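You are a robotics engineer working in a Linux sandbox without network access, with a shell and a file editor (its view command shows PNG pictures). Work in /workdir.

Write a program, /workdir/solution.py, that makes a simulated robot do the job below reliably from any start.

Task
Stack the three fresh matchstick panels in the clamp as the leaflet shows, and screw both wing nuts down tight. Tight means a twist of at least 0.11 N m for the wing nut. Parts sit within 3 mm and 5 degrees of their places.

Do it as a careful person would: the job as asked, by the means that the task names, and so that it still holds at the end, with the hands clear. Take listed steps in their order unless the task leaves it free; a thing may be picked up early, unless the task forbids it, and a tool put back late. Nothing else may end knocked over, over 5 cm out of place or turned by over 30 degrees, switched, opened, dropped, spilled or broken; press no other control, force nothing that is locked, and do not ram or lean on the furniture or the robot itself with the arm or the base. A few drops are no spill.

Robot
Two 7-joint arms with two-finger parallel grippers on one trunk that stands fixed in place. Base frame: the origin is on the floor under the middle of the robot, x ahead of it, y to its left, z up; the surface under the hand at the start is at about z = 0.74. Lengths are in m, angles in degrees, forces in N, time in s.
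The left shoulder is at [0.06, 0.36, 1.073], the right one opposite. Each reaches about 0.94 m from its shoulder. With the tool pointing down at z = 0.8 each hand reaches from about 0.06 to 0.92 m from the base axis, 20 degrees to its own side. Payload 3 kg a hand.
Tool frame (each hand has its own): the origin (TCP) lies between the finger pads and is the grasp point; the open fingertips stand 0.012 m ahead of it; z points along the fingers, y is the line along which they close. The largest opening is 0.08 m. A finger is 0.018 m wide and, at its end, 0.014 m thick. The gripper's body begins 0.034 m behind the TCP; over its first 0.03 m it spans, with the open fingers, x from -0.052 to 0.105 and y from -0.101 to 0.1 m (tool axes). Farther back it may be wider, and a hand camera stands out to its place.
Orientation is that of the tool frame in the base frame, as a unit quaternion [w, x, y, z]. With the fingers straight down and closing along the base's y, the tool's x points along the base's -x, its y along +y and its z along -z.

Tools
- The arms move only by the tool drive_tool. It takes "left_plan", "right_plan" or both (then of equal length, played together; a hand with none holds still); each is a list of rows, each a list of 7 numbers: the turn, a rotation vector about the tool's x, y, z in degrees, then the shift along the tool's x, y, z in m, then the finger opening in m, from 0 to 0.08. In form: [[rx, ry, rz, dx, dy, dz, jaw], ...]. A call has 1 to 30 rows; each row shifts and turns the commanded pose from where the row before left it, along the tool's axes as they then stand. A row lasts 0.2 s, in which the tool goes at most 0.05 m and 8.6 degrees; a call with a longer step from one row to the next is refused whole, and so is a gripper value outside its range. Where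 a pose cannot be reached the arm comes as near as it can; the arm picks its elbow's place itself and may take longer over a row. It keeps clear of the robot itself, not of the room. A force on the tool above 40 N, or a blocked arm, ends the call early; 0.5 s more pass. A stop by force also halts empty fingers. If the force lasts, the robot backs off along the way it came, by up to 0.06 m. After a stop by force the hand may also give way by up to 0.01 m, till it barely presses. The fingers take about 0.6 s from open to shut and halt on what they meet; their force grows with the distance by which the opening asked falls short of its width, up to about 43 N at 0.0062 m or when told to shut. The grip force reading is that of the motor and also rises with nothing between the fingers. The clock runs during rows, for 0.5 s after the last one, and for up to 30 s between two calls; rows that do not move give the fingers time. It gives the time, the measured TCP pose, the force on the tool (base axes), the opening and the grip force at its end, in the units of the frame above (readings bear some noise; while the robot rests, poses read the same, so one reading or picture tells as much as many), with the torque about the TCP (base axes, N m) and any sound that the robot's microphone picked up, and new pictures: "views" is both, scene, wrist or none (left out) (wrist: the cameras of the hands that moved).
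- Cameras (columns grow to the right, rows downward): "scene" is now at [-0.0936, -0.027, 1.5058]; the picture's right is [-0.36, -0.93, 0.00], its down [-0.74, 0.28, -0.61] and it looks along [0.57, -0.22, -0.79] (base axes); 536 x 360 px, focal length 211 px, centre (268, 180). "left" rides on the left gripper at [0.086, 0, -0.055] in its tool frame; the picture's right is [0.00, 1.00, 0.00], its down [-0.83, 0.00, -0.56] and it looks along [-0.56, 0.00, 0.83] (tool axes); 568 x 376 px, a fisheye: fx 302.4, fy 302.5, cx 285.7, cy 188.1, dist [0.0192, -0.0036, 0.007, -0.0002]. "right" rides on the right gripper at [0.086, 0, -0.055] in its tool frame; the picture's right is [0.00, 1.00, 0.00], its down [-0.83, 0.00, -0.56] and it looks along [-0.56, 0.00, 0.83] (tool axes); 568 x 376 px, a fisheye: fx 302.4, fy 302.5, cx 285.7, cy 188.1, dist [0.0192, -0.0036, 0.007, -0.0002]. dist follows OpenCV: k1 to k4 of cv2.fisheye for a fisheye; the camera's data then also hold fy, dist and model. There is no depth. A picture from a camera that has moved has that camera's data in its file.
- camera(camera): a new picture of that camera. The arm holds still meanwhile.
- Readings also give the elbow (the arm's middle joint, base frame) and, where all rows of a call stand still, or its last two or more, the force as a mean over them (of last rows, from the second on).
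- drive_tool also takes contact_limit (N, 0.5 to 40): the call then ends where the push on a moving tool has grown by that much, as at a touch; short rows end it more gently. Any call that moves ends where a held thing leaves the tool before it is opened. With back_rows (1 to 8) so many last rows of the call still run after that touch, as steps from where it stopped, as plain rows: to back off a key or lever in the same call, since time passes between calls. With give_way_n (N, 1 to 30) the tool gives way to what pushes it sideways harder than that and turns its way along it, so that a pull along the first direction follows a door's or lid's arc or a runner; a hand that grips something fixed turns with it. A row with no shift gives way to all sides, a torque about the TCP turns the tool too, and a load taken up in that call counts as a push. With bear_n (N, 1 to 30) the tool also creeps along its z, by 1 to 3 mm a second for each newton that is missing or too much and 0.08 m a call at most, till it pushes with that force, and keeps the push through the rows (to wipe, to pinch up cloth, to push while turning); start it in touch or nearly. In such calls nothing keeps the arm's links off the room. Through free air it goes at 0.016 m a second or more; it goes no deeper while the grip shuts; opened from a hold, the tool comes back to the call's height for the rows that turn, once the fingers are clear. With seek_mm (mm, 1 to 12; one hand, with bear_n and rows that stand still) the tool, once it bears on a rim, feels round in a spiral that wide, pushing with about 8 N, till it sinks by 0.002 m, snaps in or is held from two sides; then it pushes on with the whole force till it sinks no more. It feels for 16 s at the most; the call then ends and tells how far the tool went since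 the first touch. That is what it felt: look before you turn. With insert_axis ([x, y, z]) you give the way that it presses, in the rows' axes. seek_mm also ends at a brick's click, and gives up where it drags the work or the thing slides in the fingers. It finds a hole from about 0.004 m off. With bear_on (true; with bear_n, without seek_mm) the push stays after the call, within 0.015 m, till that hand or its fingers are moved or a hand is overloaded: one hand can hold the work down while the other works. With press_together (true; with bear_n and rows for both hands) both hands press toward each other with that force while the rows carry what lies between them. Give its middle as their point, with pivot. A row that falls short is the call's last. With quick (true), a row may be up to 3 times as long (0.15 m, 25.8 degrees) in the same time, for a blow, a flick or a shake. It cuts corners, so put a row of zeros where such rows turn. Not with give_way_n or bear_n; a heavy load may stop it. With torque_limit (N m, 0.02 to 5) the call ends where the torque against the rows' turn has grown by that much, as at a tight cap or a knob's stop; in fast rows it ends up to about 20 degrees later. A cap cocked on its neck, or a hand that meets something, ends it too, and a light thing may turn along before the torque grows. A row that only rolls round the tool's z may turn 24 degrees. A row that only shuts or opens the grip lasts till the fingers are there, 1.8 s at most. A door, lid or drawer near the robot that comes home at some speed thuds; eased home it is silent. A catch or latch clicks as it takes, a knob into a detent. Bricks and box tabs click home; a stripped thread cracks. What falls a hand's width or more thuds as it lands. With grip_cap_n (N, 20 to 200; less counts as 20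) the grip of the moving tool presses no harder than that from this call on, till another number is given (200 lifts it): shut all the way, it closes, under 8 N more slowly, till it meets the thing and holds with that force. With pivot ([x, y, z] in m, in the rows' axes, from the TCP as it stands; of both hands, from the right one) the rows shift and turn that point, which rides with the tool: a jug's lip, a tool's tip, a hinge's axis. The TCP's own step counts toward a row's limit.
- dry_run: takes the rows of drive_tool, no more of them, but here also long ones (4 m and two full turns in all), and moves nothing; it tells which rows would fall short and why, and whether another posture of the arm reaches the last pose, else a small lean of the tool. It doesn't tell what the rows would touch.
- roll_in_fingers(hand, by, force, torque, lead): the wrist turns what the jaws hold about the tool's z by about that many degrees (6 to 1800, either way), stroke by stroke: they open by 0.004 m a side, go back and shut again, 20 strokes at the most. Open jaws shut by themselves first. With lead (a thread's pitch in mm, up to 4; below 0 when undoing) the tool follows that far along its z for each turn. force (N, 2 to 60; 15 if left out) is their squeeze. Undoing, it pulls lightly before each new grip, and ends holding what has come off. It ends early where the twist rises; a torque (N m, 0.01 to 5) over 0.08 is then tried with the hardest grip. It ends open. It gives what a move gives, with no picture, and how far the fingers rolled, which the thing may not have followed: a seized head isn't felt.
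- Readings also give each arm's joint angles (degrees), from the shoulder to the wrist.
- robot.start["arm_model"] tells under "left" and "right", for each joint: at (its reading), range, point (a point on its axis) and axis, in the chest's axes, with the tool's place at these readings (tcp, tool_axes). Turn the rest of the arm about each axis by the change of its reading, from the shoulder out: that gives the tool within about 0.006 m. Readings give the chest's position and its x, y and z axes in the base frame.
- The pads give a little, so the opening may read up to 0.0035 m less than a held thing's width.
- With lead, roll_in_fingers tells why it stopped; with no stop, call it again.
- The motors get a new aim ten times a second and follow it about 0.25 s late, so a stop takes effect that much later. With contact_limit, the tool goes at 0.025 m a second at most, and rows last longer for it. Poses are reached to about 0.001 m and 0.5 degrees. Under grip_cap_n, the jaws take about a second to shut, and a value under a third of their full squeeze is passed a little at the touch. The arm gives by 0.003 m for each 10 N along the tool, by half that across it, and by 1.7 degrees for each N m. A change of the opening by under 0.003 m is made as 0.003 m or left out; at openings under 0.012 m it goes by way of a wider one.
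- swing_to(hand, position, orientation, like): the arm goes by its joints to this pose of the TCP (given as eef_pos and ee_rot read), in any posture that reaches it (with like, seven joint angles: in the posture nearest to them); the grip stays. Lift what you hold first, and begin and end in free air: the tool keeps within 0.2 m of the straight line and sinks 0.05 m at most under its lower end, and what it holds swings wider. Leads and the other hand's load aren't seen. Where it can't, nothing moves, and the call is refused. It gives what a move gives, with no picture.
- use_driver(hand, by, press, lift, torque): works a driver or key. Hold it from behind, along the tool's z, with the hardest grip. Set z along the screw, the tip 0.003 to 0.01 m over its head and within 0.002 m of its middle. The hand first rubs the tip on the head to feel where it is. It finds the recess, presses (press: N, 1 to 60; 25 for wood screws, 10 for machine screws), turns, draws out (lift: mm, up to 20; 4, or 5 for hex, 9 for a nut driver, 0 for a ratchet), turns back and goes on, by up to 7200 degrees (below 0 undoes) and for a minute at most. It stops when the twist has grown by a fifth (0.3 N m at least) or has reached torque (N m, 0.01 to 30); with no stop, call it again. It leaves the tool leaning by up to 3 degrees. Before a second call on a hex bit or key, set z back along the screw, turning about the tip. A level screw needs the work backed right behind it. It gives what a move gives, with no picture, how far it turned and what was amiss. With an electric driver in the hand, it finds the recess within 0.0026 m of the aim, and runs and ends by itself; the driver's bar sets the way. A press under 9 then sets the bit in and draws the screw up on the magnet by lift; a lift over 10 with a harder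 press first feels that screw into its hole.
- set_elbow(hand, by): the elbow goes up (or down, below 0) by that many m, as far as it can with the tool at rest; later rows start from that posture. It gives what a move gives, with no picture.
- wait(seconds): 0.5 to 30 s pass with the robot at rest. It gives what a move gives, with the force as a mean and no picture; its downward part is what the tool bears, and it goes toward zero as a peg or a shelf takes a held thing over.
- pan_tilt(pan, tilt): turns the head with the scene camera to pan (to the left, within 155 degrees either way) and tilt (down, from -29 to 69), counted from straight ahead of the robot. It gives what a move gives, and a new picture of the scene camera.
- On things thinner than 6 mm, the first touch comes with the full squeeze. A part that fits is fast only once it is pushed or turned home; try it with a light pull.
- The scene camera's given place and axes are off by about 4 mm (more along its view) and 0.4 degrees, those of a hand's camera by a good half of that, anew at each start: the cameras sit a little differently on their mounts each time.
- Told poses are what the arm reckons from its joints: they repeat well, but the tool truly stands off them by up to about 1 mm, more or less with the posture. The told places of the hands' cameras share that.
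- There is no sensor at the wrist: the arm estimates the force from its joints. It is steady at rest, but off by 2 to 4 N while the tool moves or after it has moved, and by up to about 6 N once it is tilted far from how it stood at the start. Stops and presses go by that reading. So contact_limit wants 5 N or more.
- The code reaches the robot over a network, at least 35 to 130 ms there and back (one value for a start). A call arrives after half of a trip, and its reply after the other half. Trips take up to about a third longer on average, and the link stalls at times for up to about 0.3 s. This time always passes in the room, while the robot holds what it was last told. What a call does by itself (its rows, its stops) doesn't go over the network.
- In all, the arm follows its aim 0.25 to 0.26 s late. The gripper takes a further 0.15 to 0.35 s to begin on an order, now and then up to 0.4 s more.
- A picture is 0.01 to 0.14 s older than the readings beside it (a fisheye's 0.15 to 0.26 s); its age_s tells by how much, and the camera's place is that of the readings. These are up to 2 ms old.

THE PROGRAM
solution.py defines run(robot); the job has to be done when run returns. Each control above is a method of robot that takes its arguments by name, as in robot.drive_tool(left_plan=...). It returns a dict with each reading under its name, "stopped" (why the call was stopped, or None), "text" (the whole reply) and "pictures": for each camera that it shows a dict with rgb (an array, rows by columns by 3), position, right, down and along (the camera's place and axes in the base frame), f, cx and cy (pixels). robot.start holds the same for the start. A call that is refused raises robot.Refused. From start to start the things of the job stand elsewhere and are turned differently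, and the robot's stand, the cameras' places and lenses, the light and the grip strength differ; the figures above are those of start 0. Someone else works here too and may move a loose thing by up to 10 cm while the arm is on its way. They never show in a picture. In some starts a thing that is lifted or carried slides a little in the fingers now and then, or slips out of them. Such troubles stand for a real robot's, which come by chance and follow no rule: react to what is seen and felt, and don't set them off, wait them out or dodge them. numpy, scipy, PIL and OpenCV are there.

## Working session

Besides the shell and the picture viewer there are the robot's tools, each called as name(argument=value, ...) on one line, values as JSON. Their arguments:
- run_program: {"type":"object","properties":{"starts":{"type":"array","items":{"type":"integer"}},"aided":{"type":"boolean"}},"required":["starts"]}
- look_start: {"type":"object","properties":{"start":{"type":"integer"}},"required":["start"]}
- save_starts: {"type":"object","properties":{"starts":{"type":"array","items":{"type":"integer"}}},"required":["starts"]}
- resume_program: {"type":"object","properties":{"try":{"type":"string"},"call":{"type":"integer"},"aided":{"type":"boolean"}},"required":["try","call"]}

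Start 0 reads:
clock: 0.0
left_eef_pos: [0.5797, 0.1426, 1.0479]
left_ee_rot: [0.0, -0.001, 1.0, 0.0]
left_wrist_force: [0.0, 0.0, 0.0]
left_torque: [0.0, 0.0, 0.0]
left_gripper_width: 0.08
left_finger_force: 0.0
left_joint angles: [18.1, 4.0, 4.7, 117.1, -0.4, 58.9, 23.0]
left_elbow: [0.156, 0.321, 1.3831]
right_eef_pos: [0.4499, -0.2833, 1.0404]
right_ee_rot: [0.001, -0.001, 1.0, 0.0]
right_wrist_force: [0.0, 0.0, 0.0]
right_torque: [0.0, 0.0, 0.0]
right_gripper_width: 0.08
right_finger_force: 0.1
right_joint angles: [5.4, -24.4, 5.6, 148.5, 2.8, 55.8, 8.9]
right_elbow: [0.004, -0.357, 1.395]
chest position: [-0.0001, -0.0001, 1.073]
chest axes: [[1.0, 0.0004, 0.0], [-0.0004, 1.0, 0.0], [0.0, 0.0, 1.0]]
head pan, tilt: [-20.9, 52.6]
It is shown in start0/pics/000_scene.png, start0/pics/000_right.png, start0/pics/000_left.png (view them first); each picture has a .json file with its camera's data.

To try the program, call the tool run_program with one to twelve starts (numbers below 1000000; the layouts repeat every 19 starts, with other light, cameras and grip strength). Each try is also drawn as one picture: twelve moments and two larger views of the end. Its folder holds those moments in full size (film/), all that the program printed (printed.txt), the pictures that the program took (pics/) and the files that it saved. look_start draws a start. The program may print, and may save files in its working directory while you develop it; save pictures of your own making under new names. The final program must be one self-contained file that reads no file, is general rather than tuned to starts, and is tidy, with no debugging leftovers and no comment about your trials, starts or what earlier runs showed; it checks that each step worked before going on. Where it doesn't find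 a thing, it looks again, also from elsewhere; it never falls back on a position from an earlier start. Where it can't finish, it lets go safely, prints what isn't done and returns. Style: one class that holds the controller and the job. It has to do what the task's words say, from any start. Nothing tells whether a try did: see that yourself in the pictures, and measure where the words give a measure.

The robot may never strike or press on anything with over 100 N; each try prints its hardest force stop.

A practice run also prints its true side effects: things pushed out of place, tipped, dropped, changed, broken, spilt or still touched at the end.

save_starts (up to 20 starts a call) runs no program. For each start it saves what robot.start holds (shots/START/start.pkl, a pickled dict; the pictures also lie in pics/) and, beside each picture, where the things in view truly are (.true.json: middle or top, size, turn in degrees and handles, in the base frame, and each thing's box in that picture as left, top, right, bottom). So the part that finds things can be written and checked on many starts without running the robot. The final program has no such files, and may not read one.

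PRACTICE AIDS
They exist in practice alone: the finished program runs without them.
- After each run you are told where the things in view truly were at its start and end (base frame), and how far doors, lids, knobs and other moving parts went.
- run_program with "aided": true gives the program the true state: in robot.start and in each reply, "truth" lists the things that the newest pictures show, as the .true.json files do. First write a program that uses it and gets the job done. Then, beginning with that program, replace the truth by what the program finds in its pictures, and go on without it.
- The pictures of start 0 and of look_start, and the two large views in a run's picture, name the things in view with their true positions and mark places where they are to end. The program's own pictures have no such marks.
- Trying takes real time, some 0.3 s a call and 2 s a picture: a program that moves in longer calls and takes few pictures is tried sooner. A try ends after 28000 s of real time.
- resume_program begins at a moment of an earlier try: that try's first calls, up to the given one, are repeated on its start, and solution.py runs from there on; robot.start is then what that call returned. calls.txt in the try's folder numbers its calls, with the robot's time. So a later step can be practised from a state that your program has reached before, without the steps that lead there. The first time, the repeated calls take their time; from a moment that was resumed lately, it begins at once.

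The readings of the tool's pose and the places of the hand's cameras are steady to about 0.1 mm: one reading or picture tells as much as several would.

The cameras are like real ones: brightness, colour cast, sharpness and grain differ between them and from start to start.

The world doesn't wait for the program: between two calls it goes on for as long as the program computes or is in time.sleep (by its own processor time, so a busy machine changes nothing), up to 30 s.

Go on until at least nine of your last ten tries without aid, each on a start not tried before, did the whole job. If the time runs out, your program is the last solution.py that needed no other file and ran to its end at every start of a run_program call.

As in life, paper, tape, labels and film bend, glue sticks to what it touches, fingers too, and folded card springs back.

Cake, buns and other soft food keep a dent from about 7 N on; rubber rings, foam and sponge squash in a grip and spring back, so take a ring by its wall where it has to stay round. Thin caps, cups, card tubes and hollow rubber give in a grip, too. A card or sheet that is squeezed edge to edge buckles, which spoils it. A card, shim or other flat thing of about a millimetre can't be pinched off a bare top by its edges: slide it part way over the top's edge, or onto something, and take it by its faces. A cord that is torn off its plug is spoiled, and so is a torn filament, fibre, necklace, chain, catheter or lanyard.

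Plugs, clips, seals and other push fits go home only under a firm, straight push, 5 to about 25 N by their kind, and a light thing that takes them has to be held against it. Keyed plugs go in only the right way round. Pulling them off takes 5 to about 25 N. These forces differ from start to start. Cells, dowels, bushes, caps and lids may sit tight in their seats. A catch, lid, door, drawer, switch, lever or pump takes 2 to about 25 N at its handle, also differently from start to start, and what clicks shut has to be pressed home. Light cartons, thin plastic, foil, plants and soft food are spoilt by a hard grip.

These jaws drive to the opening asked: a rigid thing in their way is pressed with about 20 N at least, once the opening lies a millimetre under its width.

```bash
cd /workdir; ls -laR . | head -50; for f in start0/pics/*.json; do echo $f; cat $f; echo; done; nproc; free -g; python3 -c "import cv2, scipy, numpy; print(cv2.__version__, scipy.__version__, numpy.__version__)"
```

```text
.:
total 16
drwxr-xr-x  4 agent agent 4096 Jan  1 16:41 .
drwxr-xr-x 22 root  root  4096 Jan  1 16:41 ..
drwxr-xr-x  2 agent agent 4096 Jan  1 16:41 pics
drwxr-xr-x  3 agent agent 4096 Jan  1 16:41 start0

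./pics:
total 8
drwxr-xr-x 2 agent agent 4096 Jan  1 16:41 .
drwxr-xr-x 4 agent agent 4096 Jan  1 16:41 ..

./start0:
total 12
drwxr-xr-x 3 agent agent 4096 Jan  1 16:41 .
drwxr-xr-x 4 agent agent 4096 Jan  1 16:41 ..
drwxr-xr-x 2 agent agent 4096 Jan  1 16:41 pics

./start0/pics:
total 904
drwxr-xr-x 2 agent agent   4096 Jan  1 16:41 .
drwxr-xr-x 3 agent agent   4096 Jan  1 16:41 ..
-rw-r--r-- 1 agent agent    270 Jan  1  1970 000_left.json
-rw-r--r-- 1 agent agent 337024 Jan  1  1970 000_left.png
-rw-r--r-- 1 agent agent    271 Jan  1  1970 000_right.json
-rw-r--r-- 1 agent agent 286757 Jan  1  1970 000_right.png
-rw-r--r-- 1 agent agent    198 Jan  1  1970 000_scene.json
-rw-r--r-- 1 agent agent 273692 Jan  1  1970 000_scene.png
start0/pics/000_left.json
{"position": [0.4931, 0.1426, 1.1035], "right": [-0.002, 1.0, -0.0007], "down": [0.8268, 0.002, 0.5624], "along": [0.5624, 0.0005, -0.8268], "f": 302.4, "cx": 285.7, "cy": 188.1, "fy": 302.5, "dist": [0.0192, -0.0036, 0.007, -0.0002], "model": "fisheye", "age_s": 0.215}
start0/pics/000_right.json
{"position": [0.3643, -0.283, 1.0944], "right": [-0.0022, 1.0, -0.0006], "down": [0.826, 0.0022, 0.5636], "along": [0.5636, 0.0008, -0.8261], "f": 302.4, "cx": 285.7, "cy": 188.1, "fy": 302.5, "dist": [0.0192, -0.0036, 0.007, -0.0002], "model": "fisheye", "age_s": 0.226}
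start0/pics/000_scene.json
{"position": [-0.0936, -0.027, 1.5058], "right": [-0.3564, -0.9343, 0.0], "down": [-0.742, 0.283, -0.6077], "along": [0.5678, -0.2166, -0.7941], "f": 211.3, "cx": 268.0, "cy": 180.0, "age_s": 0.112}
2
               total        used        free      shared  buff/cache   available
Mem:               3           0           3           0           0           3
Swap:              0           0           0
4.12.0 1.16.1 2.3.5
```

View /workdir/start0/pics/000_scene.png

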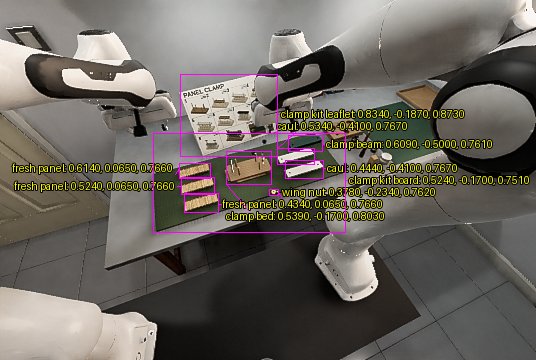

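View /workdir/start0/pics/000_right.png

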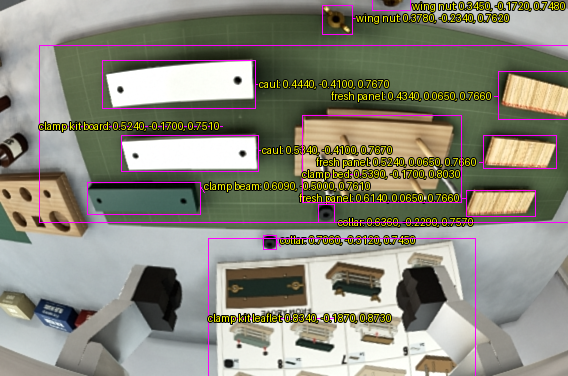

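View /workdir/start0/pics/000_left.png

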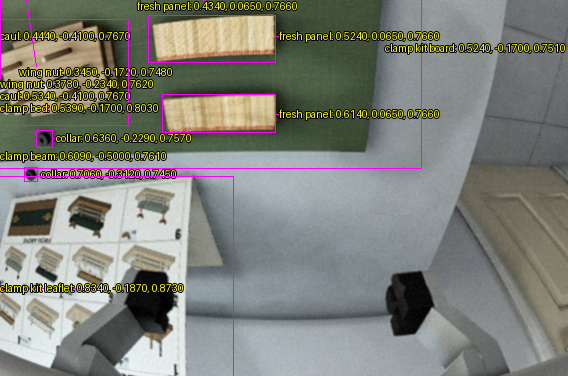

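save_starts(starts=[0,1,2,3,4,5,6,7,8,9,10,11,12,13,14,15,16,17,18])

```text
shots/0: start.pkl, pics/000_scene.true.json, pics/000_right.true.json, pics/000_left.true.json
shots/1: start.pkl, pics/000_scene.true.json, pics/000_right.true.json, pics/000_left.true.json
shots/2: start.pkl, pics/000_scene.true.json, pics/000_right.true.json, pics/000_left.true.json
shots/3: start.pkl, pics/000_scene.true.json, pics/000_right.true.json, pics/000_left.true.json
shots/4: start.pkl, pics/000_scene.true.json, pics/000_right.true.json, pics/000_left.true.json
shots/5: start.pkl, pics/000_scene.true.json, pics/000_right.true.json, pics/000_left.true.json
shots/6: start.pkl, pics/000_scene.true.json, pics/000_right.true.json, pics/000_left.true.json
shots/7: start.pkl, pics/000_scene.true.json, pics/000_right.true.json, pics/000_left.true.json
shots/8: start.pkl, pics/000_scene.true.json, pics/000_right.true.json, pics/000_left.true.json
shots/9: start.pkl, pics/000_scene.true.json, pics/000_right.true.json, pics/000_left.true.json
shots/10: start.pkl, pics/000_scene.true.json, pics/000_right.true.json, pics/000_left.true.json
shots/11: start.pkl, pics/000_scene.true.json, pics/000_right.true.json, pics/000_left.true.json
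shots/12: start.pkl, pics/000_scene.true.json, pics/000_right.true.json, pics/000_left.true.json
shots/13: start.pkl, pics/000_scene.true.json, pics/000_right.true.json, pics/000_left.true.json
shots/14: start.pkl, pics/000_scene.true.json, pics/000_right.true.json, pics/000_left.true.json
shots/15: start.pkl, pics/000_scene.true.json, pics/000_right.true.json, pics/000_left.true.json
shots/16: start.pkl, pics/000_scene.true.json, pics/000_right.true.json, pics/000_left.true.json
shots/17: start.pkl, pics/000_scene.true.json, pics/000_right.true.json, pics/000_left.true.json
shots/18: start.pkl, pics/000_scene.true.json, pics/000_right.true.json, pics/000_left.true.json
```

```bash
cd /workdir; ls -R shots/0; cat shots/0/pics/000_scene.true.json; echo; cat shots/0/pics/000_right.true.json; python3 -c "
import pickle
d=pickle.load(open('shots/0/start.pkl','rb'))
for k,v in d.items():
    if k=='pictures':
        for c,p in v.items(): print(c,{a:(b if a!='rgb' else b.shape) for a,b in p.items()})
    else: print(k,':',v)
"
```

```text
shots/0:
pics
start.pkl

shots/0/pics:
000_left.json
000_left.png
000_left.true.json
000_right.json
000_right.png
000_right.true.json
000_scene.json
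000_scene.png
000_scene.true.json
{"time_s": 0.0, "things": [{"name": "fresh panel", "centre": [0.614, 0.065, 0.766], "size": [0.133, 0.042, 0.008], "yaw": -90.0, "tilt": 0, "foot_top_z": [0.762, 0.769], "box": [179, 163, 210, 178]}, {"name": "caul", "centre": [0.534, -0.41, 0.767], "size": [0.176, 0.042, 0.01], "yaw": -90.0, "tilt": 0, "foot_top_z": [0.762, 0.772], "box": [277, 148, 314, 164]}, {"name": "fresh panel", "centre": [0.524, 0.065, 0.766], "size": [0.133, 0.042, 0.008], "yaw": -90.0, "tilt": 0, "foot_top_z": [0.762, 0.769], "box": [181, 177, 214, 194]}, {"name": "caul", "centre": [0.444, -0.41, 0.767], "size": [0.176, 0.042, 0.01], "yaw": -90.0, "tilt": 0, "foot_top_z": [0.762, 0.772], "box": [285, 160, 323, 178]}, {"name": "fresh panel", "centre": [0.434, 0.065, 0.766], "size": [0.133, 0.042, 0.008], "yaw": -90.0, "tilt": 0, "foot_top_z": [0.762, 0.769], "box": [184, 193, 218, 212]}, {"name": "clamp beam", "centre": [0.609, -0.5, 0.761], "size": [0.176, 0.042, 0.018], "yaw": -89.0, "tilt": 0, "foot_top_z": [0.752, 0.77], "box": [288, 135, 322, 151]}, {"name": "collar", "centre": [0.636, -0.229, 0.757], "size": [0.022, 0.022, 0.011], "yaw": 120.0, "tilt": 0, "foot_top_z": [0.752, 0.763]}, {"name": "collar", "centre": [0.706, -0.312, 0.745], "size": [0.022, 0.022, 0.011], "yaw": 169.0, "tilt": 180, "foot_top_z": [0.74, 0.751]}, {"name": "wing nut", "centre": [0.345, -0.172, 0.748], "size": [0.04, 0.018, 0.021], "yaw": 90.0, "tilt": 125, "foot_top_z": [0.734, 0.761]}, {"name": "wing nut", "centre": [0.378, -0.234, 0.762], "size": [0.04, 0.018, 0.021], "yaw": 47.0, "tilt": 0, "foot_top_z": [0.752, 0.773], "box": [269, 189, 278, 195]}, {"name": "clamp bed", "centre": [0.539, -0.17, 0.803], "size": [0.19, 0.096, 0.102], "yaw": -90.0, "tilt": 0, "foot_top_z": [0.752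, 0.854], "box": [226, 151, 271, 184]}, {"name": "clamp kit board", "centre": [0.524, -0.17, 0.751], "size": [0.84, 0.3, 0.022], "yaw": -90.0, "tilt": 0, "foot_top_z": [0.74, 0.762], "box": [153, 133, 345, 232]}, {"name": "clamp kit leaflet", "centre": [0.834, -0.187, 0.873], "size": [0.42, 0.193, 0.265], "yaw": -84.0, "tilt": 0, "foot_top_z": [0.74, 1.005], "box": [180, 74, 277, 156]}]}
{"time_s": 0.0, "things": [{"name": "fresh panel", "centre": [0.614, 0.065, 0.766], "size": [0.133, 0.042, 0.008], "yaw": -90.0, "tilt": 0, "foot_top_z": [0.762, 0.769], "box": [466, 190, 535, 216]}, {"name": "caul", "centre": [0.534, -0.41, 0.767], "size": [0.176, 0.042, 0.01], "yaw": -90.0, "tilt": 0, "foot_top_z": [0.762, 0.772], "box": [121, 135, 258, 171]}, {"name": "fresh panel", "centre": [0.524, 0.065, 0.766], "size": [0.133, 0.042, 0.008], "yaw": -90.0, "tilt": 0, "foot_top_z": [0.762, 0.769], "box": [483, 135, 556, 168]}, {"name": "caul", "centre": [0.444, -0.41, 0.767], "size": [0.176, 0.042, 0.01], "yaw": -90.0, "tilt": 0, "foot_top_z": [0.762, 0.772], "box": [102, 60, 255, 108]}, {"name": "fresh panel", "centre": [0.434, 0.065, 0.766], "size": [0.133, 0.042, 0.008], "yaw": -90.0, "tilt": 0, "foot_top_z": [0.762, 0.769], "box": [498, 71, 578, 119]}, {"name": "clamp beam", "centre": [0.609, -0.5, 0.761], "size": [0.176, 0.042, 0.018], "yaw": -89.0, "tilt": 0, "foot_top_z": [0.752, 0.77], "box": [87, 182, 200, 214]}, {"name": "collar", "centre": [0.636, -0.229, 0.757], "size": [0.022, 0.022, 0.011], "yaw": 120.0, "tilt": 0, "foot_top_z": [0.752, 0.763], "box": [318, 204, 334, 222]}, {"name": "collar", "centre": [0.706, -0.312, 0.745], "size": [0.022, 0.022, 0.011], "yaw": 169.0, "tilt": 180, "foot_top_z": [0.74, 0.751], "box": [263, 235, 276, 249]}, {"name": "wing nut", "centre":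 [0.345, -0.172, 0.748], "size": [0.04, 0.018, 0.021], "yaw": 90.0, "tilt": 125, "foot_top_z": [0.734, 0.761], "box": [372, -15, 410, 10]}, {"name": "wing nut", "centre": [0.378, -0.234, 0.762], "size": [0.04, 0.018, 0.021], "yaw": 47.0, "tilt": 0, "foot_top_z": [0.752, 0.773], "box": [322, 5, 352, 34]}, {"name": "clamp bed", "centre": [0.539, -0.17, 0.803], "size": [0.19, 0.096, 0.102], "yaw": -90.0, "tilt": 0, "foot_top_z": [0.752, 0.854], "box": [302, 115, 461, 202]}, {"name": "clamp kit board", "centre": [0.524, -0.17, 0.751], "size": [0.84, 0.3, 0.022], "yaw": -90.0, "tilt": 0, "foot_top_z": [0.74, 0.762], "box": [39, 45, 621, 222]}, {"name": "clamp kit leaflet", "centre": [0.834, -0.187, 0.873], "size": [0.42, 0.193, 0.265], "yaw": -84.0, "tilt": 0, "foot_top_z": [0.74, 1.005], "box": [208, 238, 475, 402]}]}stopped : None
text : clock: 0.0
left_eef_pos: [0.5797, 0.1426, 1.0479]
left_ee_rot: [0.0, -0.001, 1.0, 0.0]
left_wrist_force: [0.0, 0.0, 0.0]
left_torque: [0.0, 0.0, 0.0]
left_gripper_width: 0.08
left_finger_force: 0.0
left_joint angles: [18.1, 4.0, 4.7, 117.1, -0.4, 58.9, 23.0]
left_elbow: [0.156, 0.321, 1.3831]
right_eef_pos: [0.4499, -0.2833, 1.0404]
right_ee_rot: [0.001, -0.001, 1.0, 0.0]
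right_wrist_force: [0.0, 0.0, 0.0]
right_torque: [0.0, 0.0, 0.0]
right_gripper_width: 0.08
right_finger_force: 0.1
right_joint angles: [5.4, -24.4, 5.6, 148.5, 2.8, 55.8, 8.9]
right_elbow: [0.004, -0.357, 1.395]
chest position: [-0.0001, -0.0001, 1.073]
chest axes: [[1.0, 0.0004, 0.0], [-0.0004, 1.0, 0.0], [0.0, 0.0, 1.0]]
head pan, tilt: [-20.9, 52.6]
clock : 0.0
left_eef_pos : [0.5797, 0.1426, 1.0479]
left_ee_rot : [0.0, -0.001, 1.0, 0.0]
left_wrist_force : [0.0, 0.0, 0.0]
left_torque : [0.0, 0.0, 0.0]
left_gripper_width : 0.08
left_finger_force : 0.0
left_joint angles : [18.1, 4.0, 4.7, 117.1, -0.4, 58.9, 23.0]
left_elbow : [0.156, 0.321, 1.3831]
right_eef_pos : [0.4499, -0.2833, 1.0404]
right_ee_rot : [0.001, -0.001, 1.0, 0.0]
right_wrist_force : [0.0, 0.0, 0.0]
right_torque : [0.0, 0.0, 0.0]
right_gripper_width : 0.08
right_finger_force : 0.1
right_joint angles : [5.4, -24.4, 5.6, 148.5, 2.8, 55.8, 8.9]
right_elbow : [0.004, -0.357, 1.395]
chest position : [-0.0001, -0.0001, 1.073]
chest axes : [[1.0, 0.0004, 0.0], [-0.0004, 1.0, 0.0], [0.0, 0.0, 1.0]]
head pan, tilt : [-20.9, 52.6]
scene {'position': array([-0.0936, -0.027 ,  1.5058]), 'right': array([-0.3564, -0.9343,  0.    ]), 'down': array([-0.742 ,  0.283 , -0.6077]), 'along': array([ 0.5678, -0.2166, -0.7941]), 'f': 211.3, 'cx': 268.0, 'cy': 180.0, 'age_s': 0.112, 'rgb': (360, 536, 3)}
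right {'position': array([ 0.3643, -0.283 ,  1.0944]), 'right': array([-2.2e-03,  1.0e+00, -6.0e-04]), 'down': array([0.826 , 0.0022, 0.5636]), 'along': array([ 5.636e-01,  8.000e-04, -8.261e-01]), 'f': 302.4, 'cx': 285.7, 'cy': 188.1, 'fy': 302.5, 'dist': array([ 0.0192, -0.0036,  0.007 , -0.0002]), 'model': 'fisheye', 'age_s': 0.226, 'rgb': (376, 568, 3)}
left {'position': array([0.4931, 0.1426, 1.1035]), 'right': array([-2.e-03,  1.e+00, -7.e-04]), 'down': array([0.8268, 0.002 , 0.5624]), 'along': array([ 5.624e-01,  5.000e-04, -8.268e-01]), 'f': 302.4, 'cx': 285.7, 'cy': 188.1, 'fy': 302.5, 'dist': array([ 0.0192, -0.0036,  0.007 , -0.0002]), 'model': 'fisheye', 'age_s': 0.215, 'rgb': (376, 568, 3)}
arm_model : {'left': {'at': [18.06, 3.95, 4.75, 117.14, -0.36, 58.93, 23.04], 'range': [[-164.0, 164.0], [-99.0, 99.0], [-164.0, 164.0], [6.0, 174.0], [-164.0, 164.0], [-33.0, 179.0], [-209.0, 119.0]], 'point': [[0.06, 0.36, 0.0], [0.06, 0.36, 0.0], [0.0807, 0.3532, 0.3152], [0.1566, 0.3213, 0.3096], [0.4987, 0.1767, 0.182], [0.4987, 0.1767, 0.182], [0.5797, 0.1423, 0.075]], 'axis': [[0.0, 0.0, -1.0], [0.31, 0.9507, 0.0], [-0.0655, 0.0214, -0.9976], [0.3875, 0.9219, -0.0057], [-0.7884, 0.3346, 0.5162], [0.3905, 0.9206, -0.0003], [0.0001, 0.0003, 1.0]], 'slides': [False, False, False, False, False, False, False], 'tcp': [0.5797, 0.1423, -0.025], 'tool_axes': [[-1.0, -0.001, 0.0001], [-0.001, 1.0, -0.0003], [-0.0001, -0.0003, -1.0]]}, 'right': {'at': [5.35, -24.44, 5.62, 148.49, 2.78, 55.79, 8.85], 'range': [[-164.0, 164.0], [-99.0, 99.0], [-164.0, 164.0], [6.0, 174.0], [-164.0, 164.0], [-33.0, 179.0], [-209.0, 119.0]], 'point': [[0.06, -0.36, 0.0], [0.06, -0.36, 0.0], [-0.0702, -0.3722, 0.2877], [0.0035, -0.3572, 0.3217], [0.3626, -0.2969, 0.1744], [0.3626, -0.2969, 0.1744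], [0.4497, -0.2833, 0.0675]], 'axis': [[0.0, 0.0, 1.0], [-0.0933, 0.9956, 0.0], [-0.4119, -0.0386, 0.9104], [-0.1816, 0.9825, -0.0405], [0.8178, 0.128, -0.5611], [-0.1549, 0.9879, -0.0003], [0.0014, -0.0001, -1.0]], 'slides': [False, False, False, False, False, False, False], 'tcp': [0.4498, -0.2833, -0.0325], 'tool_axes': [[-1.0, -0.001, -0.0014], [-0.001, 1.0, -0.0001], [0.0014, -0.0001, -1.0]]}}
```

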